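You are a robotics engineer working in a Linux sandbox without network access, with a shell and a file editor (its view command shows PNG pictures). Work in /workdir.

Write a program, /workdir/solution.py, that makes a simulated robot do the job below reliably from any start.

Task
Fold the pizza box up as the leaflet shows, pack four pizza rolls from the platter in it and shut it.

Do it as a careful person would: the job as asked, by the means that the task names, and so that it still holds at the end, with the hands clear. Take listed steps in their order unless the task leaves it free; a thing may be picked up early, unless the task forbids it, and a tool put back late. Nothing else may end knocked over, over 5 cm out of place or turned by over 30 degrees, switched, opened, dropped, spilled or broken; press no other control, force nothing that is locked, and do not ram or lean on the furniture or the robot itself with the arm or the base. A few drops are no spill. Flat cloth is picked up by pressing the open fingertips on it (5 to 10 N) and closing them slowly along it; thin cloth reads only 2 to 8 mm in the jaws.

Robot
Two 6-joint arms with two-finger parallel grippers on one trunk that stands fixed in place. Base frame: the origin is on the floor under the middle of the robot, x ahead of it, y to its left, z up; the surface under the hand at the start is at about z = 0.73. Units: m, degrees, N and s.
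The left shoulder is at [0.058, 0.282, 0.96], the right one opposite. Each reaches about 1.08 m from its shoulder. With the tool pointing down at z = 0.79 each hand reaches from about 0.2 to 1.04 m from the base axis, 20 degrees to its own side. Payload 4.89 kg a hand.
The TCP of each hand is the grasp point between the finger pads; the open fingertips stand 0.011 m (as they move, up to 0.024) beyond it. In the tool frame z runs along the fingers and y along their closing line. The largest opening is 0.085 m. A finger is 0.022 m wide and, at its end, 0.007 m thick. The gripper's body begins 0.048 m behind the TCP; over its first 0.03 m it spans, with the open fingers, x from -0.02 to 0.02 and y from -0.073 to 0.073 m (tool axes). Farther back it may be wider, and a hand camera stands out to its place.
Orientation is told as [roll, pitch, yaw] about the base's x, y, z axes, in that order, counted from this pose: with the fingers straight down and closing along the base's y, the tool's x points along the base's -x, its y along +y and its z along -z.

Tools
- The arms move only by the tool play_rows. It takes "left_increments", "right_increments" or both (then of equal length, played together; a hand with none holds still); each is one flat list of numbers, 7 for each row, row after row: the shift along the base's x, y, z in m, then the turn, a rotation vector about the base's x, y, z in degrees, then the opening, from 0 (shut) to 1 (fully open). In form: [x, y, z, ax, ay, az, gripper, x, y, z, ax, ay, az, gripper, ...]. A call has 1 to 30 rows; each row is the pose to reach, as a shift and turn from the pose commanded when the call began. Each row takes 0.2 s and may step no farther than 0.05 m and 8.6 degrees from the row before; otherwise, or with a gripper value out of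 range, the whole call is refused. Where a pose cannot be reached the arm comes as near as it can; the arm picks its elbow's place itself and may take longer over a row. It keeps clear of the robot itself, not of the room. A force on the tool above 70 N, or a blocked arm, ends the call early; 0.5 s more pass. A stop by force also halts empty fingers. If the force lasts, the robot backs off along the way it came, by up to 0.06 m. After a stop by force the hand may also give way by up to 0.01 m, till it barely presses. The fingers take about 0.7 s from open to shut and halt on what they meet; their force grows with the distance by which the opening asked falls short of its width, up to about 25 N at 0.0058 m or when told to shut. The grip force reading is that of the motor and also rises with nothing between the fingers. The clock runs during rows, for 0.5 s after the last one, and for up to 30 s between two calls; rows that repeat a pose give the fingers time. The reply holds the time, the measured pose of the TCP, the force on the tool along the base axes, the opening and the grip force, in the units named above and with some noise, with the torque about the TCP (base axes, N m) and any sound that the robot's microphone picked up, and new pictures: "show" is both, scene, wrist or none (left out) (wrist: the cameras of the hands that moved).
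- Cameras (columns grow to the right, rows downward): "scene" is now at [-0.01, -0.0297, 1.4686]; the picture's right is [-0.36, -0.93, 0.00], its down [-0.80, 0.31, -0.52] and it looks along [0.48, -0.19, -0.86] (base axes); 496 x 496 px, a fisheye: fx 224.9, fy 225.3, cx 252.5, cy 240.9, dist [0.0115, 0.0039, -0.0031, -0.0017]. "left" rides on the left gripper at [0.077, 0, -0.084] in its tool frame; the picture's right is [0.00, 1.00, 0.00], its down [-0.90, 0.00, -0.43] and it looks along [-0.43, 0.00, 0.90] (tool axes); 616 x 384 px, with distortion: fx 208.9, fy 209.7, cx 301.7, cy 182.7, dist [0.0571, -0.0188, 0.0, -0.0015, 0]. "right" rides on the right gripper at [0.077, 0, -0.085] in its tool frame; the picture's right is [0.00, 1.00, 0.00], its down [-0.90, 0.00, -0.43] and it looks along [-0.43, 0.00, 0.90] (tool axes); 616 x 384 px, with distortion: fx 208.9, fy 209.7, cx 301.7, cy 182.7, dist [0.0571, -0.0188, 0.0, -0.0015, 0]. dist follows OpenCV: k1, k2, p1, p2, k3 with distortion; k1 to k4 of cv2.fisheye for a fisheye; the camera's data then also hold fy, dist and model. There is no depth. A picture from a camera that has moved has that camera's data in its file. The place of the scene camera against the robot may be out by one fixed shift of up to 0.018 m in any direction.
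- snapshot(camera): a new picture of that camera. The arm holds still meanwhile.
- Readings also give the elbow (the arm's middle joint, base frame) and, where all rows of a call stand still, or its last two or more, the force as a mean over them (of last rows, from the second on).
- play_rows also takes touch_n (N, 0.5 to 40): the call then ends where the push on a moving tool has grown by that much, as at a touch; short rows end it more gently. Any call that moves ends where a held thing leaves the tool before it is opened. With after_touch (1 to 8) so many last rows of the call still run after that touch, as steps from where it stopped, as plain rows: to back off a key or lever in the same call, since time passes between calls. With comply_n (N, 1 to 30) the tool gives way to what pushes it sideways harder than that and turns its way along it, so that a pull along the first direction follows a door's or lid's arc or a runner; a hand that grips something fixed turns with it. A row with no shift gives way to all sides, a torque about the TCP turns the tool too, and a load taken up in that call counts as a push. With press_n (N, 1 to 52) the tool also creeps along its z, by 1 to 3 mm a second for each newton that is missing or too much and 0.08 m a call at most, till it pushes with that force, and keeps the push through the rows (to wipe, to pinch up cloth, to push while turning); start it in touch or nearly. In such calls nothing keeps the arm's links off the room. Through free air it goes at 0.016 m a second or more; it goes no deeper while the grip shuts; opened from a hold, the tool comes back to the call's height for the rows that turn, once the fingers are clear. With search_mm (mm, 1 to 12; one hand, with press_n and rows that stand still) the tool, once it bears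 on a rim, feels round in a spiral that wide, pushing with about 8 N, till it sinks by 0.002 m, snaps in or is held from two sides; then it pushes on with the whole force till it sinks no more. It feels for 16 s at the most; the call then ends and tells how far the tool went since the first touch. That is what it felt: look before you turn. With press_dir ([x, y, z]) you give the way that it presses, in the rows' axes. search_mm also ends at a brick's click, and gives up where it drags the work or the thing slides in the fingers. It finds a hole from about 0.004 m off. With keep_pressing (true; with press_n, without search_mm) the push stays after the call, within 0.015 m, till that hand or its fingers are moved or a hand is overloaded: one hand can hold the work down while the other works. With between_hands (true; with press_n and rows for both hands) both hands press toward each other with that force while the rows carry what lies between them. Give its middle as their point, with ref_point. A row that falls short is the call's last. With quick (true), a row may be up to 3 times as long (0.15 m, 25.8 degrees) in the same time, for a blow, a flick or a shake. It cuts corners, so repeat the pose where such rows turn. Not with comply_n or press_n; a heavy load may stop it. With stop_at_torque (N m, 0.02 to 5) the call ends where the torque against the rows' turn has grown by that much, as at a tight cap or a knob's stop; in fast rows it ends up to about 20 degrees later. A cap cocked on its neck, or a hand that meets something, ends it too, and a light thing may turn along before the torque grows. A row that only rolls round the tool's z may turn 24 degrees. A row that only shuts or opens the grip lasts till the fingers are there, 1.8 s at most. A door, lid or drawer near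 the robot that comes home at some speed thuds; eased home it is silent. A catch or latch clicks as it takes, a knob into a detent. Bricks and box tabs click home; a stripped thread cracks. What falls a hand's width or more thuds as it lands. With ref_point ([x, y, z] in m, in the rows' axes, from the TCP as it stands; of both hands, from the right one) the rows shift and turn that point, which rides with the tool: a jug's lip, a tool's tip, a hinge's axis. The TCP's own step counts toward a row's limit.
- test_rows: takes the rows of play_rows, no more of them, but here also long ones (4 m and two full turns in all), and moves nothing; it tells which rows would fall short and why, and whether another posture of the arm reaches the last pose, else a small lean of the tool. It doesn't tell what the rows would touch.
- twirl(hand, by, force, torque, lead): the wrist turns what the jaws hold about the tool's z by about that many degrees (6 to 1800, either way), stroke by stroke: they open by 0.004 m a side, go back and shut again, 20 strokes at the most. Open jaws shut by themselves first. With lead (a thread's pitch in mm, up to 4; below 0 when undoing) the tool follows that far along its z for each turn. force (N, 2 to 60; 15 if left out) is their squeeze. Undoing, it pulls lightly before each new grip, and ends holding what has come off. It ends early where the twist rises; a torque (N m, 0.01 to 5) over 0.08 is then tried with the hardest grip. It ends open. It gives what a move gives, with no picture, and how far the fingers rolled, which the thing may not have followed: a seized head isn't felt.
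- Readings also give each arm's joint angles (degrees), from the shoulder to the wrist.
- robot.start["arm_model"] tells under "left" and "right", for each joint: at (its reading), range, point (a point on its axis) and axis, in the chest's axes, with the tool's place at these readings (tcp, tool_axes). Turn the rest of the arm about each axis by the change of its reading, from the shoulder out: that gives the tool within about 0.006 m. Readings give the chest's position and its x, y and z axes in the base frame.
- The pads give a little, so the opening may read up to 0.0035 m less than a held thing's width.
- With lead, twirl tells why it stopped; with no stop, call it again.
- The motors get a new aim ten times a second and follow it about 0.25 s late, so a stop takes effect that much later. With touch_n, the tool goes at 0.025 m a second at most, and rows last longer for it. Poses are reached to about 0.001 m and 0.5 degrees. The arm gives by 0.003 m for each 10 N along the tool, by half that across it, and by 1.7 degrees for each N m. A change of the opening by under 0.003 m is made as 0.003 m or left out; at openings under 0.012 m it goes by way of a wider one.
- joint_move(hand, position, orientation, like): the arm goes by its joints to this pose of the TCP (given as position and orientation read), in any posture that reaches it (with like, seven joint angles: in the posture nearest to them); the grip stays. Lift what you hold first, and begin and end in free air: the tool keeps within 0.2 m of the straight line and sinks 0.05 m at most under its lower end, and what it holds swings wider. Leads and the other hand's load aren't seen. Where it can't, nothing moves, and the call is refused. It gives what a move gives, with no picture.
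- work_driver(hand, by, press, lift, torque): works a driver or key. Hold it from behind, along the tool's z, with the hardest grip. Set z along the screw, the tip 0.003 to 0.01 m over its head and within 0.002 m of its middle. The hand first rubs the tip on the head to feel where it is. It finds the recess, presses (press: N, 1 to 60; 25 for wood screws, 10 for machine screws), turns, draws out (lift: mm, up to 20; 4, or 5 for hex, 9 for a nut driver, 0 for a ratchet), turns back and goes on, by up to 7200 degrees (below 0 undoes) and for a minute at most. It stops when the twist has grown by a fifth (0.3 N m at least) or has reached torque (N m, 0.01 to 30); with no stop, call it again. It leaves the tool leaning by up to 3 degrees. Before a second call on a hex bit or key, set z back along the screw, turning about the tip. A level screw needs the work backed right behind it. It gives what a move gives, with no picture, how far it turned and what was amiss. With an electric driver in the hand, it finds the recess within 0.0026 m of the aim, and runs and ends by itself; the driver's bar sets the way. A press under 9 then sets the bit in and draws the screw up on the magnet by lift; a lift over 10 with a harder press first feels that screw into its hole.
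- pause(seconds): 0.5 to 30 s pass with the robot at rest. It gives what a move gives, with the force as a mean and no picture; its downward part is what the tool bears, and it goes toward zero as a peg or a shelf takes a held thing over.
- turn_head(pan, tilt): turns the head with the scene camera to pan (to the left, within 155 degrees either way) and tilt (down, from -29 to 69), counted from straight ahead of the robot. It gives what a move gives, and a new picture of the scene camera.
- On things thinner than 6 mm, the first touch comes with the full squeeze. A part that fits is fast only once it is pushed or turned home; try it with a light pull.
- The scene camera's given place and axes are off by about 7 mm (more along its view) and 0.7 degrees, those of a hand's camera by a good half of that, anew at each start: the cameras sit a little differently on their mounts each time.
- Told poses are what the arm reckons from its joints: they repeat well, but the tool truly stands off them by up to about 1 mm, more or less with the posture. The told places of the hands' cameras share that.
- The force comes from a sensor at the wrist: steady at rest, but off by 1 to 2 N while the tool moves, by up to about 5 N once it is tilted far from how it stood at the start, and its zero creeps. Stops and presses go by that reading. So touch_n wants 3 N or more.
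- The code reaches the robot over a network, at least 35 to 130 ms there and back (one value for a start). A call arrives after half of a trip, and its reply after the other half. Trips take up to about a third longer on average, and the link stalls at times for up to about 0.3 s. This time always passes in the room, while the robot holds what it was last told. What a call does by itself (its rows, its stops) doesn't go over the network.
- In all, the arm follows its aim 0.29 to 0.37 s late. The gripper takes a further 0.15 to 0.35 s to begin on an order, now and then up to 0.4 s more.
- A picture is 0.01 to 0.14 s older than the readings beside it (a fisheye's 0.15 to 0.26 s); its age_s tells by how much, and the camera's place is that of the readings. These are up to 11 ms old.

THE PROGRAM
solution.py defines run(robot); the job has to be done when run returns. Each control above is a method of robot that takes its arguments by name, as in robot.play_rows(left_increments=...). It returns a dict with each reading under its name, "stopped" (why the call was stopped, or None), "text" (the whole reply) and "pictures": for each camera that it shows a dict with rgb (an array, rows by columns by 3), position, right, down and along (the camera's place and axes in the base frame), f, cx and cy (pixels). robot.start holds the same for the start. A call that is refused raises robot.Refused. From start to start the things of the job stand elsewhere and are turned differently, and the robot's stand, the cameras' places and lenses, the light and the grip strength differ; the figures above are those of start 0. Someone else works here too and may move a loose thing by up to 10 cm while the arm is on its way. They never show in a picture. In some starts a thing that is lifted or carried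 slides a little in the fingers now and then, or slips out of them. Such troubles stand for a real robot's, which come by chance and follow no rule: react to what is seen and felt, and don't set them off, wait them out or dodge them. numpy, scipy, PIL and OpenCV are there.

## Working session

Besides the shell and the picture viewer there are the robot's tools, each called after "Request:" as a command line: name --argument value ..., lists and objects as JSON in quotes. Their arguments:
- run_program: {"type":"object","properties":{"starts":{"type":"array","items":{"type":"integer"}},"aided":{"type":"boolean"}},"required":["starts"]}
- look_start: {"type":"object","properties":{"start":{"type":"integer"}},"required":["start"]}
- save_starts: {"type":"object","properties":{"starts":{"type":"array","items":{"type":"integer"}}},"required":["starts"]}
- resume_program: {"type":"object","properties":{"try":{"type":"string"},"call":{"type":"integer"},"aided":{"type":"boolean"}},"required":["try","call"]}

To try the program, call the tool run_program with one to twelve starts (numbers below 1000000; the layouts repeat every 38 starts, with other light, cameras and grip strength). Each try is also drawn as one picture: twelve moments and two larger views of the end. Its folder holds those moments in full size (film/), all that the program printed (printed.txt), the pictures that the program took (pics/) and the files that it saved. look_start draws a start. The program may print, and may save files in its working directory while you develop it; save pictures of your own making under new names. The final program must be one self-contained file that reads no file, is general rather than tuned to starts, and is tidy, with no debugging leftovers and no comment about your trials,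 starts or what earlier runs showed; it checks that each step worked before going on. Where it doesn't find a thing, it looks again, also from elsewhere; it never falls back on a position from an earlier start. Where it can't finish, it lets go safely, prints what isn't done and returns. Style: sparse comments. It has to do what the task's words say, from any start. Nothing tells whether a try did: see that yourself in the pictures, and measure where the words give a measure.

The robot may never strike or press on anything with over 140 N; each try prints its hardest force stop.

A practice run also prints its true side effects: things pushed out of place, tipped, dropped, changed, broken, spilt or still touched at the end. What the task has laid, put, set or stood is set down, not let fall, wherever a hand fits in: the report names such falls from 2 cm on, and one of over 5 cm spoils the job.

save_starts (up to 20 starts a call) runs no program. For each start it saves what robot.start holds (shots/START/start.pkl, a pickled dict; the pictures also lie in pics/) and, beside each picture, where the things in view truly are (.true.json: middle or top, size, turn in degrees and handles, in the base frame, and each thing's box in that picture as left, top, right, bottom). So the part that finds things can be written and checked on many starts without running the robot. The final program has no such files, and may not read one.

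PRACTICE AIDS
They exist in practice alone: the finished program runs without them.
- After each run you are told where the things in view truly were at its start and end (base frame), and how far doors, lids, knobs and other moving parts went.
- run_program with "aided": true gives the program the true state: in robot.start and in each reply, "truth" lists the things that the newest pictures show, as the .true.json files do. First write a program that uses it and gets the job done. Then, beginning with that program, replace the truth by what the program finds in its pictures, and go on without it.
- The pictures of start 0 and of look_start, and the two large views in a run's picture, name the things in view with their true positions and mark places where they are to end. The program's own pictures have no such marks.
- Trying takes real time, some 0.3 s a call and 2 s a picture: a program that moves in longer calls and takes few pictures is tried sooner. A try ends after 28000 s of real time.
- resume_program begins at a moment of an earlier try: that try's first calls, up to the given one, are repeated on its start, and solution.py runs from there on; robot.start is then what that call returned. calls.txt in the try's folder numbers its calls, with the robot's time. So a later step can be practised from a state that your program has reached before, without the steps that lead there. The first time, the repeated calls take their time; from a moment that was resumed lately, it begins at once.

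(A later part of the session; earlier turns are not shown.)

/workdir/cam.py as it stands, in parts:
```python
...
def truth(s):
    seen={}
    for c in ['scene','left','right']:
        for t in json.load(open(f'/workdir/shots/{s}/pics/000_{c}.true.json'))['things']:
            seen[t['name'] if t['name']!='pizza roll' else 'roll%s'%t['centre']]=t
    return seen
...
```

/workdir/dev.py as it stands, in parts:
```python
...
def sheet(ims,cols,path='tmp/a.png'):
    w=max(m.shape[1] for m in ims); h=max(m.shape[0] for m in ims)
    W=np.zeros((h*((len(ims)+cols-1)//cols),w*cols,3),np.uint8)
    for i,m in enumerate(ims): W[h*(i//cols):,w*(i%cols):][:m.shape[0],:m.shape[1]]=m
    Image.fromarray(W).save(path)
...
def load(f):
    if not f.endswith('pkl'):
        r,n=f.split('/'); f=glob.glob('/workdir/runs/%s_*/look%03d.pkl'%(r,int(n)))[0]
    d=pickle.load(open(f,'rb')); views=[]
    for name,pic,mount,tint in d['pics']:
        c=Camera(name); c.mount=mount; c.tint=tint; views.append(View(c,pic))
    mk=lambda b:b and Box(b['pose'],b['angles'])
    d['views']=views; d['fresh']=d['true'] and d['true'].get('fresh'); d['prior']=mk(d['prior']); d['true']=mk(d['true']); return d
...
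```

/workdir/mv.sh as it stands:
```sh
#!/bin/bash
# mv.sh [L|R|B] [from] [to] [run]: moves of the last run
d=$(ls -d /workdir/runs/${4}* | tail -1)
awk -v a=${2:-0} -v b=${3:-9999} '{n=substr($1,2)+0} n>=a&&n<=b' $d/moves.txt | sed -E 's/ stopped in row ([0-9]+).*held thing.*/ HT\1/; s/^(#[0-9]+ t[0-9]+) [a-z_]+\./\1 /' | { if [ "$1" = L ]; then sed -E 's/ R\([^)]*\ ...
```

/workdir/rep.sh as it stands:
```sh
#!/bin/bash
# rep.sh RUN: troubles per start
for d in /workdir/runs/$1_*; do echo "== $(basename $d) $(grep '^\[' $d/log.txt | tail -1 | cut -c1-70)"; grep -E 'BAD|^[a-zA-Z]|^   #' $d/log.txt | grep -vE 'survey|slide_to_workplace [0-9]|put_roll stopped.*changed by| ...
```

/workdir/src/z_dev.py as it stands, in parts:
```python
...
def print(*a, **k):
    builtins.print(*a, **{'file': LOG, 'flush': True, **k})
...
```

Request:
run_program --starts '[2,5,22,31,11,18]' --aided true

```text
start 2: the program ran to its end; ended at 636 s after 307 calls; force stops 0; side effects: pizza roll was dropped, not set down; pizza roll was let fall 6 cm into its place; picture: runs/049_start2/film.png
truly, at the start (base frame, m): pizza box middle [0.796, -0.133, 0.731], turned 118.0 degrees; pizza roll middle [0.868, 0.14, 0.745], turned 126.0 degrees; pizza box inside top [0.795, -0.134, 0.733], turned 118.0 degrees; pizza roll middle [0.945, 0.089, 0.745], turned -94.0 degrees; pizza roll middle [0.915, 0.209, 0.745], turned 56.0 degrees; pizza roll middle [0.991, 0.158, 0.745], turned -164.0 degrees; pizza box right lid wing middle [0.543, -0.154, 0.731], turned to 0.0 degrees (shut 90.0, open 0.0); pizza box lid middle [0.595, -0.242, 0.731], turned to 0.0 degrees (shut 90.0, open 0.0); pizza box right back ear middle [0.64, -0.09, 0.731], turned to 0.0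 degrees (shut 90.0, open 0.0); pizza box back wall middle [0.693, -0.189, 0.731], turned to -0.0 degrees (shut 90.0, open 0.0); pizza box lid flap middle [0.5, -0.293, 0.731], turned to 0.0 degrees (shut 90.0, open 0.0); pizza box left lid wing middle [0.64, -0.333, 0.731], turned to 0.0 degrees (shut 90.0, open 0.0); pizza box left back ear middle [0.747, -0.287, 0.731], turned to 0.0 degrees (shut 90.0, open 0.0); pizza box right side middle [0.743, -0.034, 0.731], turned to 0.0 degrees (shut 90.0, open 0.0); pizza box left side middle [0.85, -0.231, 0.731], turned to 0.0 degrees (shut 90.0, open 0.0); pizza box right front ear middle [0.846, 0.022, 0.731], turned to -0.0 degrees (shut 90.0, open 0.0)
truly, at the end (base frame, m): pizza box wall top middle [0.702, -0.036, 0.783], turned to 80.8 degrees (shut 90.0, open 0.0); pizza box front wall middle [0.703, -0.033, 0.757], turned to 89.5 degrees (shut 90.0, open 0.0); pizza box inner wall middle [0.7, -0.039, 0.758], turned to 98.3 degrees (shut 90.0, open 0.0); pizza box back wall middle [0.61, -0.191, 0.757], turned to 90.5 degrees (shut 90.0, open 0.0); pizza box lid middle [0.654, -0.116, 0.781], turned to 90.7 degrees (shut 90.0, open 0.0); pizza box right lid wing middle [0.585, -0.071, 0.761], turned to 88.0 degrees (shut 90.0, open 0.0); pizza box left lid wing middle [0.727, -0.156, 0.761], turned to 87.9 degrees (shut 90.0, open 0.0); pizza box right side middle [0.582, -0.068, 0.757], turned to 90.0 degrees (shut 90.0, open 0.0); pizza box left side middle [0.731, -0.156, 0.757], turned to 89.8 degrees (shut 90.0, open 0.0); platter middle [0.93, 0.149, 0.735], turned -124.0 degrees; pizza box leaflet middle [1.04, -0.298, 0.863], turned -139.0 degrees
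truly, parts that move: pizza box right lid wing turns from 90 (shut) to 0 (open) degrees: 0 at the start, 0 to 115.3 on the way, 88 at the end; pizza box lid turns from 90 (shut) to 0 (open) degrees: 0 at the start, -1.1 to 90.7 on the way, 90.7 at the end; pizza box right back ear turns from 90 (shut) to 0 (open) degrees: 0 at the start, -37.8 to 150.6 on the way, 90 at the end; pizza box back wall turns from 90 (shut) to 0 (open) degrees: -0 at the start, -0 to 90.5 on the way, 90.5 at the end; pizza box lid flap turns from 90 (shut) to 0 (open) degrees: 0 at the start, 0 to 172 on the way, 102.6 at the end; pizza box left lid wing turns from 90 (shut) to 0 (open) degrees: 0 at the start, 0 to 114.3 on the way, 87.9 at the end; pizza box left back ear turns from 90 (shut) to 0 (open) degrees: 0 at the start, -27.9 to 151.2 on the way, 90 at the end; pizza box right side turns from 90 (shut) to 0 (open) degrees: 0 at the start, 0 to 149.1 on the way, 90 at the end
ALL DONE

start 5: the program ran to its end; ended at 586 s after 301 calls; force stops 0; side effects: none; picture: runs/049_start5/film.png
truly, at the start (base frame, m): pizza box middle [0.491, 0.242, 0.731], turned -170.0 degrees; pizza roll middle [0.56, 0.665, 0.745], turned 23.0 degrees; pizza box inside top [0.491, 0.241, 0.733], turned -170.0 degrees; pizza roll middle [0.466, 0.583, 0.745], turned 173.0 degrees; pizza roll middle [0.477, 0.675, 0.745], turned -47.0 degrees; pizza roll middle [0.549, 0.573, 0.745], turned -117.0 degrees; pizza box back wall middle [0.51, 0.127, 0.731], turned to -0.0 degrees (shut 90.0, open 0.0); pizza box lid middle [0.529, 0.016, 0.731], turned to 0.0 degrees (shut 90.0, open 0.0); pizza box right back ear middle [0.4, 0.109, 0.731], turned to 0.0 degrees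 (shut 90.0, open 0.0); pizza box right lid wing middle [0.429, -0.004, 0.731], turned to 0.0 degrees (shut 90.0, open 0.0); pizza box inner wall middle [0.462, 0.414, 0.731], turned to 0.0 degrees (shut 90.0, open 0.0); platter middle [0.513, 0.624, 0.735], turned -7.0 degrees; pizza box wall top middle [0.466, 0.386, 0.731], turned to -0.0 degrees (shut 90.0, open 0.0); pizza box front wall middle [0.471, 0.358, 0.731], turned to -0.0 degrees (shut 90.0, open 0.0); pizza box left front ear middle [0.582, 0.377, 0.731], turned to -0.0 degrees (shut 90.0, open 0.0); pizza box left lid wing middle [0.63, 0.03, 0.731], turned to 0.0 degrees (shut 90.0, open 0.0)
truly, at the end (base frame, m): pizza box middle [0.47, 0.061, 0.731], turned 178.0 degrees; pizza roll middle [0.484, 0.287, 0.741], turned 108.0 degrees; pizza box inside top [0.47, 0.059, 0.733], turned 178.0 degrees; pizza roll middle [0.549, 0.573, 0.745], turned -117.0 degrees; pizza roll middle [0.477, 0.675, 0.745], turned -47.0 degrees; pizza roll middle [0.56, 0.665, 0.745], turned 23.0 degrees; pizza box lid flap middle [0.465, -0.137, 0.924], turned to 94.1 degrees (shut 90.0, open 0.0); pizza box lid middle [0.466, -0.113, 0.84], turned to 18.2 degrees (shut 90.0, open 0.0); pizza box right lid wing middle [0.375, -0.097, 0.852], turned to 62.7 degrees (shut 90.0, open 0.0); pizza box left lid wing middle [0.556, -0.101, 0.852], turned to 66.3 degrees (shut 90.0, open 0.0); pizza box wall top middle [0.473, 0.149, 0.783], turned to 81.0 degrees (shut 90.0, open 0.0); pizza box inner wall middle [0.473, 0.145, 0.758], turned to 98.1 degrees (shut 90.0, open 0.0); pizza box right side middle [0.384, 0.063, 0.757], turned to 89.8 degrees (shut 90.0, open 0.0); pizza box left side middle [0.557, 0.058,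 0.757], turned to 89.7 degrees (shut 90.0, open 0.0); pizza box front wall middle [0.473, 0.152, 0.757], turned to 89.5 degrees (shut 90.0, open 0.0); pizza box right back ear middle [0.41, -0.027, 0.757], turned to 87.9 degrees (shut 90.0, open 0.0)
truly, parts that move: pizza box back wall turns from 90 (shut) to 0 (open) degrees: -0 at the start, -0 to 90.4 on the way, 41.6 at the end; pizza box lid turns from 90 (shut) to 0 (open) degrees: 0 at the start, -1.3 to 40.2 on the way, 18.2 at the end; pizza box right back ear turns from 90 (shut) to 0 (open) degrees: 0 at the start, -35.3 to 151.7 on the way, 87.9 at the end; pizza box right lid wing turns from 90 (shut) to 0 (open) degrees: 0 at the start, 0 to 110 on the way, 62.7 at the end; pizza box inner wall turns from 90 (shut) to 0 (open) degrees: 0 at the start, -1.7 to 108.8 on the way, 98.1 at the end; pizza box wall top turns from 90 (shut) to 0 (open) degrees: -0 at the start, -0 to 148.7 on the way, 81 at the end; pizza box front wall turns from 90 (shut) to 0 (open) degrees: -0 at the start, -0 to 90 on the way, 89.5 at the end; pizza box left front ear turns from 90 (shut) to 0 (open) degrees: -0 at the start, -28.2 to 150.3 on the way, 89.6 at the end
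Not done: pack the rolls

start 22: the program ran to its end; ended at 717 s after 361 calls; force stops 0; side effects: pizza roll was dropped, not set down; pizza roll was dropped, not set down; pizza roll was let fall 5 cm into its place; pizza roll was let fall 7 cm into its place; picture: runs/049_start22/film.png
truly, at the start (base frame, m): pizza box middle [0.557, 0.33, 0.731], turned -179.0 degrees; pizza roll middle [0.576, 0.702, 0.745], turned -130.0 degrees; pizza box inside top [0.557, 0.328, 0.733], turned -179.0 degrees; pizza roll middle [0.484, 0.702, 0.745], turned 90.0 degrees; pizza roll middle [0.576, 0.618, 0.745], turned -60.0 degrees; pizza roll middle [0.484, 0.618, 0.745], turned 160.0 degrees; pizza box lid middle [0.561, 0.101, 0.731], turned to 0.0 degrees (shut 90.0, open 0.0); pizza box lid flap middle [0.563, -0.007, 0.731], turned to 0.0 degrees (shut 90.0, open 0.0); pizza box right lid wing middle [0.459, 0.096, 0.731], turned to 0.0 degrees (shut 90.0, open 0.0); pizza box left lid wing middle [0.663, 0.099, 0.731], turned to 0.0 degrees (shut 90.0, open 0.0); pizza box back wall middle [0.559, 0.213, 0.731], turned to -0.0 degrees (shut 90.0, open 0.0); pizza box right back ear middle [0.447, 0.211, 0.731], turned to 0.0 degrees (shut 90.0, open 0.0); pizza box left back ear middle [0.671, 0.215, 0.731], turned to 0.0 degrees (shut 90.0, open 0.0); platter middle [0.53, 0.66, 0.735], turned -90.0 degrees; pizza box inner wall middle [0.554, 0.504, 0.731], turned to 0.0 degrees (shut 90.0, open 0.0); pizza box wall top middle [0.555, 0.476, 0.731], turned to -0.0 degrees (shut 90.0, open 0.0)
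truly, at the end (base frame, m): pizza box inside top [0.461, 0.074, 0.733], turned 180.0 degrees; pizza box wall top middle [0.461, 0.164, 0.783], turned to 81.1 degrees (shut 90.0, open 0.0); pizza box back wall middle [0.461, -0.015, 0.757], turned to 90.5 degrees (shut 90.0, open 0.0); pizza box front wall middle [0.461, 0.168, 0.757], turned to 89.5 degrees (shut 90.0, open 0.0); pizza box inner wall middle [0.461, 0.161, 0.758], turned to 98.0 degrees (shut 90.0, open 0.0); pizza box lid flap middle [0.461, 0.153, 0.76], turned to 102.6 degrees (shut 90.0, open 0.0); pizza box lid middle [0.461, 0.071, 0.781], turned to 90.3 degrees (shut 90.0, open 0.0); pizza box right lid wing middle [0.378, 0.075, 0.761], turned to 88.0 degrees (shut 90.0, open 0.0); pizza box left lid wing middle [0.543, 0.074, 0.761], turned to 87.9 degrees (shut 90.0, open 0.0); pizza box right side middle [0.374, 0.076, 0.757], turned to 89.9 degrees (shut 90.0, open 0.0); pizza box left side middle [0.547, 0.076, 0.757], turned to 89.8 degrees (shut 90.0, open 0.0); pizza box leaflet middle [0.797, 0.437, 0.863], turned -80.0 degrees
truly, parts that move: pizza box lid turns from 90 (shut) to 0 (open) degrees: 0 at the start, -1.5 to 90.3 on the way, 90.3 at the end; pizza box lid flap turns from 90 (shut) to 0 (open) degrees: 0 at the start, 0 to 172 on the way, 102.6 at the end; pizza box right lid wing turns from 90 (shut) to 0 (open) degrees: 0 at the start, 0 to 112.5 on the way, 88 at the end; pizza box left lid wing turns from 90 (shut) to 0 (open) degrees: 0 at the start, 0 to 112.2 on the way, 87.9 at the end; pizza box back wall turns from 90 (shut) to 0 (open) degrees: -0 at the start, -0 to 90.5 on the way, 90.5 at the end; pizza box right back ear turns from 90 (shut) to 0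 (open) degrees: 0 at the start, -38.8 to 150.7 on the way, 90 at the end; pizza box left back ear turns from 90 (shut) to 0 (open) degrees: 0 at the start, -28.5 to 150.6 on the way, 90 at the end; pizza box inner wall turns from 90 (shut) to 0 (open) degrees: 0 at the start, -1.5 to 108.5 on the way, 98 at the end
ALL DONE

start 31: the program ran to its end; ended at 729 s after 375 calls; force stops 0; side effects: pizza roll was dropped, not set down; pizza roll was let fall 7 cm into its place; picture: runs/049_start31/film.png
truly, at the start (base frame, m): pizza box middle [0.675, -0.244, 0.731], turned 96.0 degrees; pizza roll middle [0.97, -0.077, 0.745], turned -100.0 degrees; pizza box inside top [0.673, -0.244, 0.733], turned 96.0 degrees; pizza roll middle [1.024, -0.013, 0.745], turned -170.0 degrees; pizza roll middle [0.954, 0.046, 0.745], turned 50.0 degrees; pizza roll middle [0.9, -0.018, 0.745], turned 120.0 degrees; pizza box left side middle [0.685, -0.355, 0.731], turned to -0.0 degrees (shut 90.0, open 0.0); pizza box left front ear middle [0.802, -0.344, 0.731], turned to -0.0 degrees (shut 90.0, open 0.0); pizza box left back ear middle [0.569, -0.366, 0.731], turned to 0.0 degrees (shut 90.0, open 0.0); pizza box front wall middle [0.791, -0.232, 0.731], turned to -0.0 degrees (shut 90.0, open 0.0); pizza box back wall middle [0.558, -0.255, 0.731], turned to -0.0 degrees (shut 90.0, open 0.0); pizza box wall top middle [0.82, -0.23, 0.731], turned to -0.0 degrees (shut 90.0, open 0.0); pizza box leaflet middle [1.004, -0.399, 0.863], turned -138.0 degrees; pizza box inner wall middle [0.848, -0.227, 0.731], turned to 0.0 degrees (shut 90.0, open 0.0); pizza box left lid wing middle [0.453, -0.367, 0.731], turned to 0.0 degrees (shut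 90.0, open 0.0); pizza box right side middle [0.664, -0.132, 0.731], turned to 0.0 degrees (shut 90.0, open 0.0)
truly, at the end (base frame, m): pizza box middle [0.672, -0.156, 0.731], turned 143.0 degrees; pizza roll middle [0.675, -0.204, 0.744], turned -41.0 degrees; pizza box inside top [0.671, -0.157, 0.733], turned 143.0 degrees; pizza roll middle [0.623, -0.164, 0.744], turned 13.0 degrees; pizza roll middle [0.951, -0.069, 0.745], turned -109.0 degrees; pizza roll middle [1.024, -0.013, 0.745], turned -170.0 degrees; pizza box lid flap middle [0.552, -0.314, 0.923], turned to 96.8 degrees (shut 90.0, open 0.0); pizza box lid middle [0.567, -0.294, 0.84], turned to 17.9 degrees (shut 90.0, open 0.0); pizza box left lid wing middle [0.647, -0.338, 0.852], turned to 64.1 degrees (shut 90.0, open 0.0); pizza box right lid wing middle [0.503, -0.229, 0.852], turned to 64.6 degrees (shut 90.0, open 0.0); pizza box inner wall middle [0.731, -0.078, 0.782], turned to 60.8 degrees (shut 90.0, open 0.0); pizza box right side middle [0.602, -0.103, 0.757], turned to 88.8 degrees (shut 90.0, open 0.0); pizza box wall top middle [0.746, -0.057, 0.774], turned to 57.5 degrees (shut 90.0, open 0.0); pizza box right front ear middle [0.679, -0.05, 0.758], turned to 88.7 degrees (shut 90.0, open 0.0); pizza box right back ear middle [0.571, -0.192, 0.758], turned to 87.4 degrees (shut 90.0, open 0.0); pizza box left side middle [0.741, -0.208, 0.757], turned to 88.0 degrees (shut 90.0, open 0.0)
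truly, parts that move: pizza box left side turns from 90 (shut) to 0 (open) degrees: -0 at the start, -0 to 146.7 on the way, 88 at the end; pizza box left front ear turns from 90 (shut) to 0 (open) degrees: -0 at the start, -27.9 to 151.9 on the way, 86.8 at the end; pizza box left back ear turns from 90 (shut) to 0 (open) degrees: 0 at the start, -27.9 to 152 on the way, 88.7 at the end; pizza box front wall turns from 90 (shut) to 0 (open) degrees: -0 at the start, -0 to 90.5 on the way, 50.1 at the end; pizza box back wall turns from 90 (shut) to 0 (open) degrees: -0 at the start, -0.3 to 90.4 on the way, 41.5 at the end; pizza box wall top turns from 90 (shut) to 0 (open) degrees: -0 at the start, -0 to 147 on the way, 57.5 at the end; pizza box inner wall turns from 90 (shut) to 0 (open) degrees: 0 at the start, -2.4 to 104.5 on the way, 60.8 at the end; pizza box left lid wing turns from 90 (shut) to 0 (open) degrees: 0 at the start, 0 to 112.4 on the way, 64.1 at the end
Not done: pack the rolls

start 11: the program ran to its end; ended at 638 s after 328 calls; force stops 0; side effects: none; picture: runs/049_start11/film.png
truly, at the start (base frame, m): pizza box middle [0.69, -0.25, 0.731], turned 142.0 degrees; pizza roll middle [0.774, 0.049, 0.745], turned 106.0 degrees; pizza box inside top [0.688, -0.251, 0.733], turned 142.0 degrees; pizza roll middle [0.842, 0.099, 0.745], turned 36.0 degrees; pizza roll middle [0.896, 0.025, 0.745], turned 176.0 degrees; pizza roll middle [0.828, -0.025, 0.745], turned -114.0 degrees; pizza box back wall middle [0.617, -0.342, 0.731], turned to -0.0 degrees (shut 90.0, open 0.0); pizza box right back ear middle [0.529, -0.273, 0.731], turned to 0.0 degrees (shut 90.0, open 0.0); pizza box right side middle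 [0.601, -0.18, 0.731], turned to 0.0 degrees (shut 90.0, open 0.0); pizza box lid middle [0.548, -0.43, 0.731], turned to 0.0 degrees (shut 90.0, open 0.0); pizza box right lid wing middle [0.466, -0.37, 0.731], turned to 0.0 degrees (shut 90.0, open 0.0); pizza box left back ear middle [0.706, -0.41, 0.731], turned to 0.0 degrees (shut 90.0, open 0.0); pizza box left side middle [0.778, -0.319, 0.731], turned to 0.0 degrees (shut 90.0, open 0.0); pizza box left lid wing middle [0.627, -0.496, 0.731], turned to 0.0 degrees (shut 90.0, open 0.0); platter middle [0.835, 0.037, 0.735], turned -144.0 degrees; pizza box front wall middle [0.762, -0.157, 0.731], turned to -0.0 degrees (shut 90.0, open 0.0)
truly, at the end (base frame, m): pizza box wall top middle [0.716, -0.05, 0.783], turned to 81.0 degrees (shut 90.0, open 0.0); pizza box back wall middle [0.614, -0.198, 0.757], turned to 90.4 degrees (shut 90.0, open 0.0); pizza box front wall middle [0.718, -0.047, 0.757], turned to 89.5 degrees (shut 90.0, open 0.0); pizza box inner wall middle [0.714, -0.053, 0.758], turned to 98.1 degrees (shut 90.0, open 0.0); pizza box lid middle [0.663, -0.126, 0.781], turned to 90.4 degrees (shut 90.0, open 0.0); pizza box right lid wing middle [0.597, -0.077, 0.761], turned to 88.0 degrees (shut 90.0, open 0.0); pizza box left lid wing middle [0.733, -0.171, 0.761], turned to 87.9 degrees (shut 90.0, open 0.0); platter middle [0.835, 0.037, 0.735], turned -144.0 degrees; pizza box right side middle [0.594, -0.074, 0.757], turned to 90.0 degrees (shut 90.0, open 0.0); pizza box left side middle [0.737, -0.171, 0.757], turned to 89.8 degrees (shut 90.0, open 0.0); pizza box leaflet middle [0.999, -0.387, 0.863], turned -116.0 degrees
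truly, parts that move: pizza box back wall turns from 90 (shut) to 0 (open) degrees: -0 at the start, -0.1 to 90.5 on the way, 90.4 at the end; pizza box right back ear turns from 90 (shut) to 0 (open) degrees: 0 at the start, -42.1 to 151.4 on the way, 90 at the end; pizza box right side turns from 90 (shut) to 0 (open) degrees: 0 at the start, -0.5 to 150.2 on the way, 90 at the end; pizza box lid turns from 90 (shut) to 0 (open) degrees: 0 at the start, -1.1 to 90.4 on the way, 90.4 at the end; pizza box right lid wing turns from 90 (shut) to 0 (open) degrees: 0 at the start, 0 to 113.3 on the way, 88 at the end; pizza box left back ear turns from 90 (shut) to 0 (open) degrees: 0 at the start, -27.9 to 151.1 on the way, 90 at the end; pizza box left side turns from 90 (shut) to 0 (open) degrees: 0 at the start, 0 to 146.8 on the way, 89.8 at the end; pizza box left lid wing turns from 90 (shut) to 0 (open) degrees: 0 at the start, 0 to 114.2 on the way, 87.9 at the end
ALL DONE

start 18: the program ran to its end; ended at 772 s after 420 calls; force stops 0; side effects: none; picture: runs/049_start18/film.png
truly, at the start (base frame, m): pizza box middle [0.638, -0.167, 0.731], turned 107.0 degrees; pizza roll middle [0.92, 0.0, 0.745], turned 103.0 degrees; pizza box inside top [0.636, -0.168, 0.733], turned 107.0 degrees; pizza roll middle [0.99, 0.046, 0.745], turned 33.0 degrees; pizza roll middle [1.04, -0.031, 0.745], turned 173.0 degrees; pizza roll middle [0.97, -0.077, 0.745], turned -117.0 degrees; pizza box left side middle [0.67, -0.275, 0.731], turned to -0.0 degrees (shut 90.0, open 0.0); pizza box left back ear middle [0.558, -0.308, 0.731], turned to 0.0 degrees (shut 90.0, open 0.0); pizza box left front ear middle [0.783, -0.241, 0.731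], turned to -0.0 degrees (shut 90.0, open 0.0); pizza box leaflet middle [0.987, -0.399, 0.863], turned -132.0 degrees; pizza box right front ear middle [0.718, -0.026, 0.731], turned to -0.0 degrees (shut 90.0, open 0.0); pizza box left lid wing middle [0.445, -0.332, 0.731], turned to 0.0 degrees (shut 90.0, open 0.0); pizza box back wall middle [0.526, -0.201, 0.731], turned to -0.0 degrees (shut 90.0, open 0.0); pizza box right side middle [0.606, -0.06, 0.731], turned to -0.0 degrees (shut 90.0, open 0.0); pizza box front wall middle [0.75, -0.133, 0.731], turned to -0.0 degrees (shut 90.0, open 0.0); pizza box wall top middle [0.778, -0.125, 0.731], turned to -0.0 degrees (shut 90.0, open 0.0)
truly, at the end (base frame, m): pizza box wall top middle [0.693, -0.031, 0.783], turned to 81.0 degrees (shut 90.0, open 0.0); pizza box front wall middle [0.695, -0.028, 0.757], turned to 89.5 degrees (shut 90.0, open 0.0); pizza box inner wall middle [0.691, -0.035, 0.758], turned to 98.1 degrees (shut 90.0, open 0.0); pizza box back wall middle [0.601, -0.186, 0.757], turned to 90.5 degrees (shut 90.0, open 0.0); pizza box lid middle [0.646, -0.111, 0.781], turned to 90.7 degrees (shut 90.0, open 0.0); pizza box left lid wing middle [0.718, -0.151, 0.761], turned to 87.9 degrees (shut 90.0, open 0.0); pizza box right lid wing middle [0.576, -0.066, 0.761], turned to 87.9 degrees (shut 90.0, open 0.0); pizza box left side middle [0.723, -0.152, 0.757], turned to 89.3 degrees (shut 90.0, open 0.0); pizza box right side middle [0.573, -0.063, 0.757], turned to 89.3 degrees (shut 90.0, open 0.0); platter middle [0.98, -0.016, 0.735], turned -147.0 degrees
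truly, parts that move: pizza box left side turns from 90 (shut) to 0 (open) degrees: -0 at the start, -0 to 146.7 on the way, 89.3 at the end; pizza box left back ear turns from 90 (shut) to 0 (open) degrees: 0 at the start, -27.9 to 151.5 on the way, 90 at the end; pizza box left front ear turns from 90 (shut) to 0 (open) degrees: -0 at the start, -27.9 to 151.1 on the way, 89.6 at the end; pizza box right front ear turns from 90 (shut) to 0 (open) degrees: -0 at the start, -35.6 to 150.6 on the way, 89.6 at the end; pizza box left lid wing turns from 90 (shut) to 0 (open) degrees: 0 at the start, 0 to 112.6 on the way, 87.9 at the end; pizza box back wall turns from 90 (shut) to 0 (open) degrees: -0 at the start, -0 to 90.5 on the way, 90.5 at the end; pizza box right side turns from 90 (shut) to 0 (open) degrees: -0 at the start, -0 to 148.6 on the way, 89.3 at the end; pizza box front wall turns from 90 (shut) to 0 (open) degrees: -0 at the start, -0 to 90 on the way, 89.5 at the end
ALL DONE
```

```bash
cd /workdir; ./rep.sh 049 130
```

```text
== 049_start11 [16] #314 t600 shut the lid [  0.666  -0.122 145.701]
  #173 t327 hold 124/138 err -0.3 1.2 -0.4 FL=104/89 BAD 0.2s
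  #193 t377 inspect 97/101 err -2.5 0.9 -0.6 FL=60/103 BAD 0.2s
  #314 t600 inspect_lid 99/125 err 0.5 4.2 -0.7 BW=93/90 BAD 3.6s
  #328 t638 inspect_lid 66/95 err 1.6 4.2 -0.7 BW=93/90 LID=84/90 BAD 2.1s
ALL DONE #328 t638
== 049_start18 [16] #406 t736 shut the lid [  0.649  -0.107 149.275]
place the blank: the views of the blank do not agree
  #188 t341 hold 101/125 err -2.7 0.1 -0.8 FL=101/90 TILT=0/1 BAD 0.3s
  #200 t369 inspect 124/135 err -2.3 -0.2 -0.2 FL=60/103 BAD 0.2s
  #420 t772 inspect_lid 58/69 err 1.8 27.4 0.3 BW=73/90 LID=30/91 BAD 2.1s
ALL DONE #420 t772
== 049_start2 [16] #293 t597 shut the lid [  0.657  -0.111 149.342]
  #173 t361 inspect 111/126 err -0.1 0.4 0.1 FL=64/103 BAD 0.4s
ALL DONE #307 t635
== 049_start22 [16] #347 t680 shut the lid [   0.46     0.076 -180.12 ]
  #58 t107 inspect 129/130 err -0.0 -0.3 -0.0 RBE=-17/-18 RFE=-5/-18 RS=88/88 BAD 0.8s
  #175 t356 inspect 88/95 err -0.3 0.5 -0.1 FL=60/103 BAD 0.2s
ALL DONE #361 t717
== 049_start31 [14] #286 t583 pack the rolls [  0.671  -0.154 143.185]
  #13 t24 slide_blank 133/151 err 4.6 -0.3 0.5 BAD 0.1s
  #151 t297 roll_over 77/96 err -0.1 -0.2 0.3 LFE=84/90 RFE=85/90 IW=4/104 WT=35/70 FW=40/90 BAD 0.5s
roll the front wall over: the tabs are not in their slots
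  #220 t432 inspect 105/118 err -0.6 1.4 -0.1 FL=64/103 BAD 0.3s
raise the lid: the lid does not stay up
pack the rolls: no more rolls are found
   #342 pack_rolls.put_roll left hand out of reach, approached as far as the arm can: row 3 (row 3: joint 3 at its end (1 is at th
pack the rolls: a hand cannot reach its place
   #347 look_again.travel left hand out of reach, approached as far as the arm can: row 8 (row 8: joint 3 at its end (1 is at the 
pack the rolls: no more rolls are found
pack the rolls: no more rolls are found
Not done: pack the rolls
== 049_start5 [14] #222 t462 pack the rolls [   0.469    0.119 -180.024]
  #13 t20 slide_blank 170/186 err -0.7 6.0 0.1 BAD 0.1s
pack the rolls: no more rolls are found
pack the rolls: no more rolls are found
  #276 t548 look_again 207/215 err 2.1 4.4 0.2 BAD 0.1s
pack the rolls: no more rolls are found
pack the rolls: no more rolls are found
Not done: pack the rolls
```

```bash
cd /workdir && for s in 2 5; do sed -n '/^\[14\]/,/^\[15\]/p' runs/049_start$s/log.txt | cut -c1-150 | head -24; done; ./mv.sh L 222 256 049_start5 | cut -c1-170
```

```text
[14] #218 t461 pack the rolls [  0.655  -0.115 149.293]
  #221 t463 free_spots 182/187 err 0.1 -2.4 0.2 BW=47/39 LID=12/22 0.2s
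  #221 t463 free_spots
  #223 t468 look_for_rolls (-56 -328)e2 (-154 -407)e4 (-147 -323)e2 (-62 -409)e0
  #225 t470 take_roll (-56 -328)e2 (-147 -323)e2 (-60 -408)e2
  #227 t472 take_roll (-57 -326)e2 (-147 -323)e2 (-155 -405)e3
   #233 pack_rolls.put_roll stopped in row 3 (left hand): the force on the tool changed by as much as was asked; the c
  #238 t493 free_spots 182/187 err -0.0 -2.4 0.1 BW=45/39 LID=14/22 0.1s
  #238 t493 free_spots (-31 33)e3
  #240 t497 take_roll (-147 -323)e2 (-61 -411)e2 (-153 -407)e4
  #242 t499 take_roll (-61 -411)e2 (-147 -323)e2
   #248 pack_rolls.put_roll stopped in row 3 (left hand): the force on the tool changed by as much as was asked; the c
  #253 t518 free_spots 182/190 err 0.0 -2.5 0.1 BW=44/39 LID=15/22 0.1s
  #253 t518 free_spots (33 35)e2 (-31 33)e4
  #255 t522 take_roll (-147 -322)e2 (-153 -407)e4
  #257 t525 take_roll (-147 -322)e2 (-151 -406)e3
  #266 t540 free_spots 174/182 err 0.1 -2.6 0.2 BW=44/39 LID=16/22 0.1s
  #266 t540 free_spots (33 35)e2 (-34 -34)e4 (-31 33)e4
  #268 t545 take_roll (-155 -405)e3
  #279 t564 free_spots 173/180 err -0.1 -2.5 0.1 BW=43/39 LID=16/22 0.1s
  #279 t564 free_spots (33 35)e2 (33 -32)e2 (-34 -34)e4 (-31 33)e4
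[15] #279 t564 tuck the wings in [  0.656  -0.114 149.747]
[14] #222 t462 pack the rolls [   0.469    0.119 -180.024]
  #225 t467 slide_by_side 132/142 err 1.5 1.4 -0.2 0.1s
  #232 t479 slide_by_side 154/162 err 1.2 0.9 0.2 0.2s
  #235 t481 free_spots 181/191 err 1.8 0.1 0.2 0.2s
  #235 t481 free_spots
  #237 t486 look_for_rolls (9 -613)e2 (17 -523)e1 (-67 -515)e1 (-73 -605)e3
  #239 t488 take_roll (-67 -515)e1 (17 -523)e1 (9 -615)e2 (-73 -605)e3
  #241 t490 take_roll (-67 -515)e1 (17 -523)e1 (9 -615)e2 (-73 -605)e3
  #251 t508 free_spots 177/188 err 1.9 0.6 0.2 0.1s
  #251 t508 free_spots
  #253 t513 look_for_rolls (9 -614)e2 (-67 -516)e1 (-73 -606)e3
  #255 t515 look_for_rolls (9 -614)e2 (-67 -516)e1 (-73 -604)e4
  #257 t520 look_for_rolls
pack the rolls: no more rolls are found
  #262 t527 look_again 213/219 err 2.1 3.0 0.2 0.1s
  #265 t530 free_spots 171/175 err 1.7 0.5 0.1 0.2s
  #265 t530 free_spots
  #267 t534 look_for_rolls (10 -614)e2 (-67 -516)e1 (-72 -606)e3
  #269 t537 look_for_rolls (10 -614)e2 (-67 -516)e1 (-72 -606)e3
  #271 t541 look_for_rolls
pack the rolls: no more rolls are found
  #276 t548 look_again 207/215 err 2.1 4.4 0.2 BAD 0.1s
  #279 t550 free_spots 180/183 err 1.9 0.7 0.2 0.1s
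  #279 t550 free_spots
#222 t462 let_go L(1.5 -38.3 45.4) F(1.1 1.0 -0.1) g39.4
#223 t467 travel L(-86.4 -9.7 90.4) F(0.3 -0.1 0.7) g34.3
#226 t470 slide_by_side L(-86.5 -9.8 27.9) F(-0.4 -0.1 0.7) g34.3
#227 t472 slide_by_side L(-86.7 -10.0 27.9) F(-0.4 0.0 0.8) g2.7
#228 t475 slide_by_side L(-86.4 -9.5 28.0) F(0.4 -0.3 0.3) g2.7
#229 t477 slide_by_side L(-86.6 -9.4 28.2) F(-0.2 -0.2 0.4) g33.9
#230 t479 slide_by_side L(-86.5 -9.9 120.2) F(0.1 0.4 -0.1) g33.9
#233 t481 travel L(-0.6 18.3 150.4) F(0.3 -0.1 0.3) g85.0
#236 t486 travel L(-36.0 -556.7 174.0) F(0.2 0.4 0.0) g85.0
#238 t488 travel L(17.0 -522.3 94.4) F(-0.6 -0.4 0.6) g72.5
#240 t490 travel L(17.2 -523.1 94.5) F(-0.2 0.2 0.8) g72.5
#242 t492 take_roll L(16.4 -522.6 41.3) F(-0.3 0.1 0.7) g72.5
#243 t494 take_roll L(16.9 -522.9 19.3) F(-0.5 -0.2 0.5) g72.5
#244 t496 grip L(16.7 -522.8 14.1) F(0.2 -0.2 3.6) g46.8
#245 t500 put_roll L(-14.4 -170.8 66.4) F(-0.5 -0.1 0.4) g45.2 HT16
#246 t502 put_roll L(-32.9 36.4 81.7) F(0.1 0.2 0.1) g45.2
#247 t504 grip L(-32.9 36.4 84.9) F(0.2 -0.1 0.3) g60.5
#248 t506 back_off L(-32.6 36.3 154.6) F(-0.2 -0.1 -0.2) g60.5
#249 t508 travel L(0.1 18.0 150.2) F(0.5 -0.1 0.2) g85.0
#252 t513 travel L(-35.8 -557.0 173.2) F(0.2 0.2 0.4) g85.0
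#254 t515 travel L(-36.5 -556.7 304.5) F(0.2 0.4 -0.2) g85.0
#256 t520 travel L(-0.0 0.5 323.7) F(0.5 0.0 0.5) g85.0
```

```bash
cd /workdir && for s in 2 22 31 11 18; do echo "== $s"; ./mv.sh L 0 999 049_start$s | grep -E "take_roll|put_roll|grip " | grep -E "grip .*g4[0-9]|HT|put_roll.*g4" | sed -E 's/stopped in row ([0-9]+).*changed.*/T\1/' | cut -c1-100; done; python3 - <<'E'
from dev import *
ims=[]
for n in (251,253,257):
    d=pickle.load(open('runs/049_start5/roll%d.pkl'%n,'rb')); ims.append(d['pics'][0][1]['rgb'][::-1,::-1])
ims.append(np.array(Image.open(sorted(glob.glob('runs/049_start5/film/*'))[-1]).convert('RGB').resize((616,384))))
sheet(ims,2)
E
```

```text
== 2
#241 t486 grip L(-21.1 -545.8 13.1) F(-0.4 -0.3 -0.5) g48.0 HT4
#242 t488 put_roll L(-22.2 -479.5 52.0) F(-0.8 -0.3 -0.1) g45.2 HT5
#243 t493 put_roll L(-32.7 36.1 81.7) F(-0.2 -0.2 -0.1) g45.2
#257 t513 grip L(-23.0 -546.0 13.0) F(-0.9 -0.2 1.1) g46.4
#271 t535 grip L(-21.8 -546.4 13.0) F(-0.7 0.1 0.0) g47.2 HT4
#272 t540 put_roll L(-32.9 36.0 81.8) F(-0.7 -0.9 -0.4) g45.2
#286 t561 grip L(-26.7 -505.9 13.7) F(0.2 -1.1 2.0) g46.8
#287 t566 put_roll L(-33.2 36.0 81.6) F(-0.7 0.1 -0.8) g46.8
#288 t567 put_roll L(-33.3 36.0 26.7) F(-0.9 -0.0 -0.2) g46.8
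#289 t569 put_roll L(-33.0 35.7 12.3) F(-0.5 -0.2 0.6) g46.8
#301 t587 grip L(-20.5 -629.3 14.1) F(-0.7 -1.3 1.9) g47.2
#302 t593 put_roll L(33.0 36.2 81.7) F(-0.4 -1.0 -1.0) g47.2
#303 t594 put_roll L(32.7 35.5 27.4) F(-0.1 -0.1 0.3) g47.2
#304 t596 put_roll L(32.7 35.4 12.9) F(-0.6 -0.3 0.3) g47.2 T3
#316 t615 grip L(-112.8 -548.6 13.4) F(-0.8 -0.6 0.6) g46.8 HT4
#317 t620 put_roll L(-32.7 -29.6 82.0) F(-1.2 -1.4 -0.3) g45.6
#327 t637 grip L(-113.6 -630.8 14.1) F(-0.2 -0.2 2.9) g46.8
#328 t642 put_roll L(32.5 -30.4 81.9) F(-0.5 -0.0 -0.9) g46.4
== 22
#241 t486 grip L(-21.1 -545.8 13.1) F(-0.4 -0.3 -0.5) g48.0 HT4
#242 t488 put_roll L(-22.2 -479.5 52.0) F(-0.8 -0.3 -0.1) g45.2 HT5
#243 t493 put_roll L(-32.7 36.1 81.7) F(-0.2 -0.2 -0.1) g45.2
#257 t513 grip L(-23.0 -546.0 13.0) F(-0.9 -0.2 1.1) g46.4
#271 t535 grip L(-21.8 -546.4 13.0) F(-0.7 0.1 0.0) g47.2 HT4
#272 t540 put_roll L(-32.9 36.0 81.8) F(-0.7 -0.9 -0.4) g45.2
#286 t561 grip L(-26.7 -505.9 13.7) F(0.2 -1.1 2.0) g46.8
#287 t566 put_roll L(-33.2 36.0 81.6) F(-0.7 0.1 -0.8) g46.8
#288 t567 put_roll L(-33.3 36.0 26.7) F(-0.9 -0.0 -0.2) g46.8
#289 t569 put_roll L(-33.0 35.7 12.3) F(-0.5 -0.2 0.6) g46.8
#301 t587 grip L(-20.5 -629.3 14.1) F(-0.7 -1.3 1.9) g47.2
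#302 t593 put_roll L(33.0 36.2 81.7) F(-0.4 -1.0 -1.0) g47.2
#303 t594 put_roll L(32.7 35.5 27.4) F(-0.1 -0.1 0.3) g47.2
#304 t596 put_roll L(32.7 35.4 12.9) F(-0.6 -0.3 0.3) g47.2 T3
#316 t615 grip L(-112.8 -548.6 13.4) F(-0.8 -0.6 0.6) g46.8 HT4
#317 t620 put_roll L(-32.7 -29.6 82.0) F(-1.2 -1.4 -0.3) g45.6
#327 t637 grip L(-113.6 -630.8 14.1) F(-0.2 -0.2 2.9) g46.8
#328 t642 put_roll L(32.5 -30.4 81.9) F(-0.5 -0.0 -0.9) g46.4
== 31
#265 t534 grip L(0.2 -38.0 26.9) F(-0.0 0.9 -0.4) g46.4
#298 t600 grip L(-98.9 -246.3 14.8) F(-0.4 0.2 2.9) g47.5
#299 t606 put_roll L(-32.8 35.9 82.5) F(0.3 -0.0 0.3) g47.3
#300 t607 put_roll L(-32.8 35.9 30.5) F(-0.1 0.5 0.4) g47.3
#301 t608 put_roll L(-33.2 36.0 15.4) F(-0.0 0.4 0.7) g47.3
#313 t627 grip L(-101.3 -330.7 14.8) F(-0.3 0.7 1.1) g52.9 HT4
#314 t631 put_roll L(33.2 35.9 81.6) F(0.6 0.3 0.6) g44.8
#340 t672 grip L(-183.7 -246.7 16.2) F(-0.8 1.5 1.1) g50.5 HT4
#341 t674 put_roll L(-150.5 -219.1 52.1) F(-0.8 1.3 2.3) g45.9 HT6
#342 t676 put_roll L(-140.4 -207.8 51.7) F(0.1 0.5 2.0) g45.9 left hand out of reach, approached as 
== 11
#249 t490 grip L(8.9 -207.4 14.1) F(-0.7 -0.2 2.4) g47.9
#250 t493 put_roll L(-32.4 36.4 82.5) F(-0.3 -0.8 -0.6) g47.5
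#251 t494 put_roll L(-32.5 36.2 27.3) F(0.2 -0.1 -0.9) g47.5
#252 t495 put_roll L(-32.4 36.0 12.7) F(-0.0 -0.1 -0.2) g47.5
#264 t512 grip L(-17.9 -286.8 14.6) F(-0.5 0.0 2.3) g47.2
#265 t516 put_roll L(33.8 36.5 82.4) F(-0.0 -0.1 -0.7) g46.8
#266 t517 put_roll L(33.7 36.3 27.1) F(-0.1 0.1 -0.6) g46.8
#267 t518 put_roll L(33.5 36.2 13.5) F(0.2 0.9 0.6) g46.8
#279 t534 grip L(-78.0 -180.3 14.3) F(0.0 0.1 2.5) g47.5
#280 t537 put_roll L(-32.9 -29.9 82.5) F(-0.2 -0.1 -0.8) g47.2
#281 t538 put_roll L(-32.8 -30.0 27.7) F(-0.6 0.1 -0.6) g47.2
#282 t539 put_roll L(-32.4 -30.1 13.1) F(0.6 0.2 0.8) g47.2
#292 t555 grip L(-104.2 -257.9 14.7) F(-0.2 0.1 2.3) g47.5
#293 t560 put_roll L(33.5 -30.3 81.7) F(-0.2 -0.2 -0.9) g47.5
#294 t561 put_roll L(33.5 -30.1 28.5) F(-0.3 0.2 -0.5) g47.5
#295 t562 put_roll L(33.3 -30.3 13.7) F(0.0 0.0 -0.1) g47.5
== 18
#256 t477 grip L(-180.6 -231.2 14.8) F(0.4 0.9 2.5) g47.2
#257 t481 put_roll L(-33.2 35.8 82.6) F(-0.6 0.1 -0.2) g47.2
#258 t483 put_roll L(-33.0 35.7 31.0) F(-0.2 0.3 0.2) g47.2
#259 t484 put_roll L(-33.3 35.7 16.3) F(-1.2 0.3 1.1) g47.2
#271 t500 grip L(-216.6 -305.6 15.1) F(-0.2 1.4 3.6) g47.2
#272 t502 put_roll L(-181.7 -231.4 52.1) F(-0.7 0.8 0.3) g47.2
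#273 t504 put_roll L(-180.5 -231.1 29.1) F(-0.8 1.6 0.9) g47.2
#274 t505 put_roll L(-181.4 -231.5 15.1) F(0.1 1.2 2.2) g47.2
#286 t522 grip L(-181.4 -231.7 15.0) F(-1.1 1.2 3.5) g47.2
#287 t526 put_roll L(33.2 36.5 82.1) F(-0.6 -0.1 0.2) g46.8
#288 t527 put_roll L(33.0 36.6 31.4) F(-0.7 0.0 0.3) g46.8
#289 t528 put_roll L(33.0 36.4 16.3) F(-0.1 -0.2 0.9) g46.8
#302 t550 grip L(-259.6 -194.0 16.4) F(-1.6 0.4 4.5) g46.4
#317 t579 grip L(-261.7 -196.3 15.8) F(-1.2 1.6 4.5) g46.8
#318 t581 put_roll L(-178.4 -232.0 52.1) F(-1.5 1.6 1.2) g46.8
#319 t582 put_roll L(-178.7 -231.7 30.5) F(-1.1 1.8 2.0) g46.8
#320 t583 put_roll L(-179.0 -232.1 15.6) F(-0.7 1.3 2.5) g46.8
#331 t604 grip L(-183.3 -233.9 14.9) F(-0.9 0.0 3.3) g47.2
#332 t607 put_roll L(-33.1 -29.7 82.2) F(-0.5 -0.3 0.0) g47.2
#333 t608 put_roll L(-33.1 -29.8 31.6) F(-0.4 -0.5 0.3) g47.2
#334 t609 put_roll L(-33.1 -29.9 16.6) F(-0.9 0.1 0.6) g46.8
#345 t629 grip L(-299.1 -268.0 17.4) F(-1.3 1.8 5.1) g46.8
#346 t631 put_roll L(-178.1 -231.6 52.4) F(-2.0 2.2 1.6) g46.8
#347 t632 put_roll L(-178.5 -231.7 31.7) F(-2.0 1.8 2.4) g46.8
#348 t634 put_roll L(-178.5 -231.8 17.2) F(-2.6 2.3 4.5) g46.8
#359 t655 grip L(-182.3 -231.5 14.3) F(-0.8 0.4 1.2) g45.4
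#371 t672 grip L(-236.8 -249.9 16.2) F(-0.7 1.6 3.9) g47.2
#372 t674 put_roll L(-179.8 -231.2 52.4) F(-0.6 1.0 0.2) g47.2
#373 t675 put_roll L(-180.0 -231.2 29.9) F(-0.7 1.3 0.9) g47.2
#374 t676 put_roll L(-180.3 -231.0 16.0) F(-0.7 1.3 1.8) g47.2 T3
#384 t692 grip L(-182.6 -232.9 15.4) F(-0.4 0.7 3.5) g47.2
#385 t696 put_roll L(32.7 -30.3 82.8) F(-1.1 -0.7 0.0) g47.2
#386 t698 put_roll L(33.0 -30.2 32.4) F(-0.9 -0.1 0.6) g47.2
#387 t699 put_roll L(32.8 -30.1 17.5) F(-1.1 -0.4 1.0) g47.2
```

View /workdir/tmp/a.png

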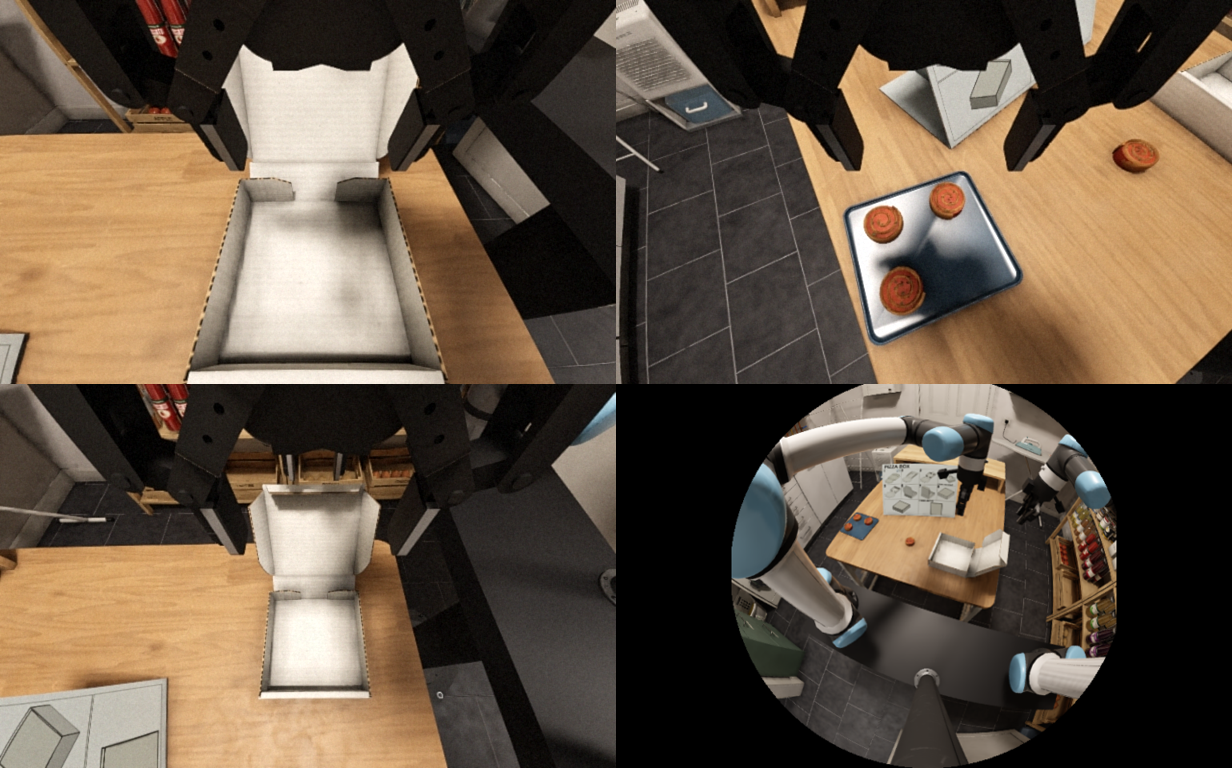

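```bash
cd /workdir; ls runs/049_start22 | grep -v pkl; sed -n '239,244p' runs/049_start22/calls.txt | cut -c1-300; python3 - <<'E'
import cam
for s in (2,5,22,31,11,18,25):
    T=cam.truth(s); print(s,[ (t.get('size')) for k,t in T.items() if k.startswith('roll')][:4])
print([t for k,t in T.items() if k.startswith('roll')][0]); print(T['platter'])
E
grep -h -i -E "grip|roll" runs/02[7-9]_start25/printed.txt | head -40 | cut -c1-200; ./mv.sh L 255 268 049_start2/ | cut -c1-120
```

```text
calls.txt
film
film.png
log.txt
moves.txt
pics
printed.txt
solution.py
239 482.4 s play_rows
240 484.0 s play_rows
241 486.4 s play_rows
242 488.1 s play_rows
243 492.6 s play_rows
244 494.5 s play_rows
2 [[0.054, 0.054, 0.022], [0.054, 0.054, 0.022], [0.054, 0.054, 0.022], [0.054, 0.054, 0.022]]
5 [[0.054, 0.054, 0.022], [0.054, 0.054, 0.022], [0.054, 0.054, 0.022], [0.054, 0.054, 0.022]]
22 [[0.054, 0.054, 0.022], [0.054, 0.054, 0.022], [0.054, 0.054, 0.022], [0.054, 0.054, 0.022]]
31 [[0.054, 0.054, 0.022], [0.054, 0.054, 0.022], [0.054, 0.054, 0.022], [0.054, 0.054, 0.022]]
11 [[0.054, 0.054, 0.022], [0.054, 0.054, 0.022], [0.054, 0.054, 0.022], [0.054, 0.054, 0.022]]
18 [[0.054, 0.054, 0.022], [0.054, 0.054, 0.022], [0.054, 0.054, 0.022], [0.054, 0.054, 0.022]]
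25 [[0.054, 0.054, 0.022], [0.054, 0.054, 0.022], [0.054, 0.054, 0.022], [0.054, 0.054, 0.022]]
{'name': 'pizza roll', 'centre': [0.817, 0.108, 0.745], 'size': [0.054, 0.054, 0.022], 'yaw': 124.0, 'tilt': 0, 'foot_top_z': [0.734, 0.756], 'box': [470, 229, 504, 255]}
[{'name': 'pizza roll', 'centre': [0.817, 0.108, 0.745], 'size': [0.054, 0.054, 0.022], 'yaw': 124.0, 'tilt': 0, 'foot_top_z': [0.734, 0.756]}, {'name': 'pizza roll', 'centre': [0.866, 0.176, 0.745], 
   up 0.0568 0.1 [-0.16, 0.06, 0.14] [{'name': 'pizza roll', 'centre': [0.817, 0.108, 0.745], 'size': [0.054, 0.054, 0.022], 'yaw': 124.0, 'tilt': 0, 'foot_top_z': [0.734, 0.756]}]
   up 0.0536 0.1 [-0.7, -0.33, -0.19] [{'name': 'pizza roll', 'centre': [0.817, 0.107, 0.745], 'size': [0.054, 0.054, 0.022], 'yaw': 124.0, 'tilt': 0, 'foot_top_z': [0.734, 0.756]}]
   up 0.0528 0.2 [-0.13, 0.17, -0.15] [{'name': 'pizza roll', 'centre': [0.817, 0.108, 0.752], 'size': [0.054, 0.054, 0.022], 'yaw': 124.0, 'tilt': 0, 'foot_top_z': [0.741, 0.763]}]
   up 0.052 0.2 [-0.15, -0.03, -0.36] [{'name': 'pizza roll', 'centre': [0.817, 0.107, 0.752], 'size': [0.054, 0.054, 0.022], 'yaw': 124.0, 'tilt': 0, 'foot_top_z': [0.741, 0.763]}]
   up 0.0508 0.9 [-0.1, 0.17, -0.71] [{'name': 'pizza roll', 'centre': [0.817, 0.108, 0.752], 'size': [0.054, 0.054, 0.022], 'yaw': 124.0, 'tilt': 0, 'foot_top_z': [0.741, 0.764]}]
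   up 0.0496 2.0 [-0.02, 0.13, -0.47] [{'name': 'pizza roll', 'centre': [0.817, 0.108, 0.751], 'size': [0.054, 0.054, 0.022], 'yaw': 124.0, 'tilt': 0, 'foot_top_z': [0.74, 0.762]}]Traceback (most recent call last):
  File "<stdin>", line 4, in <module>
KeyError: 'platter'
awk: fatal: cannot open file `/workdir/runs/049_start2/state16.pkl/moves.txt' for reading: Not a directory
```

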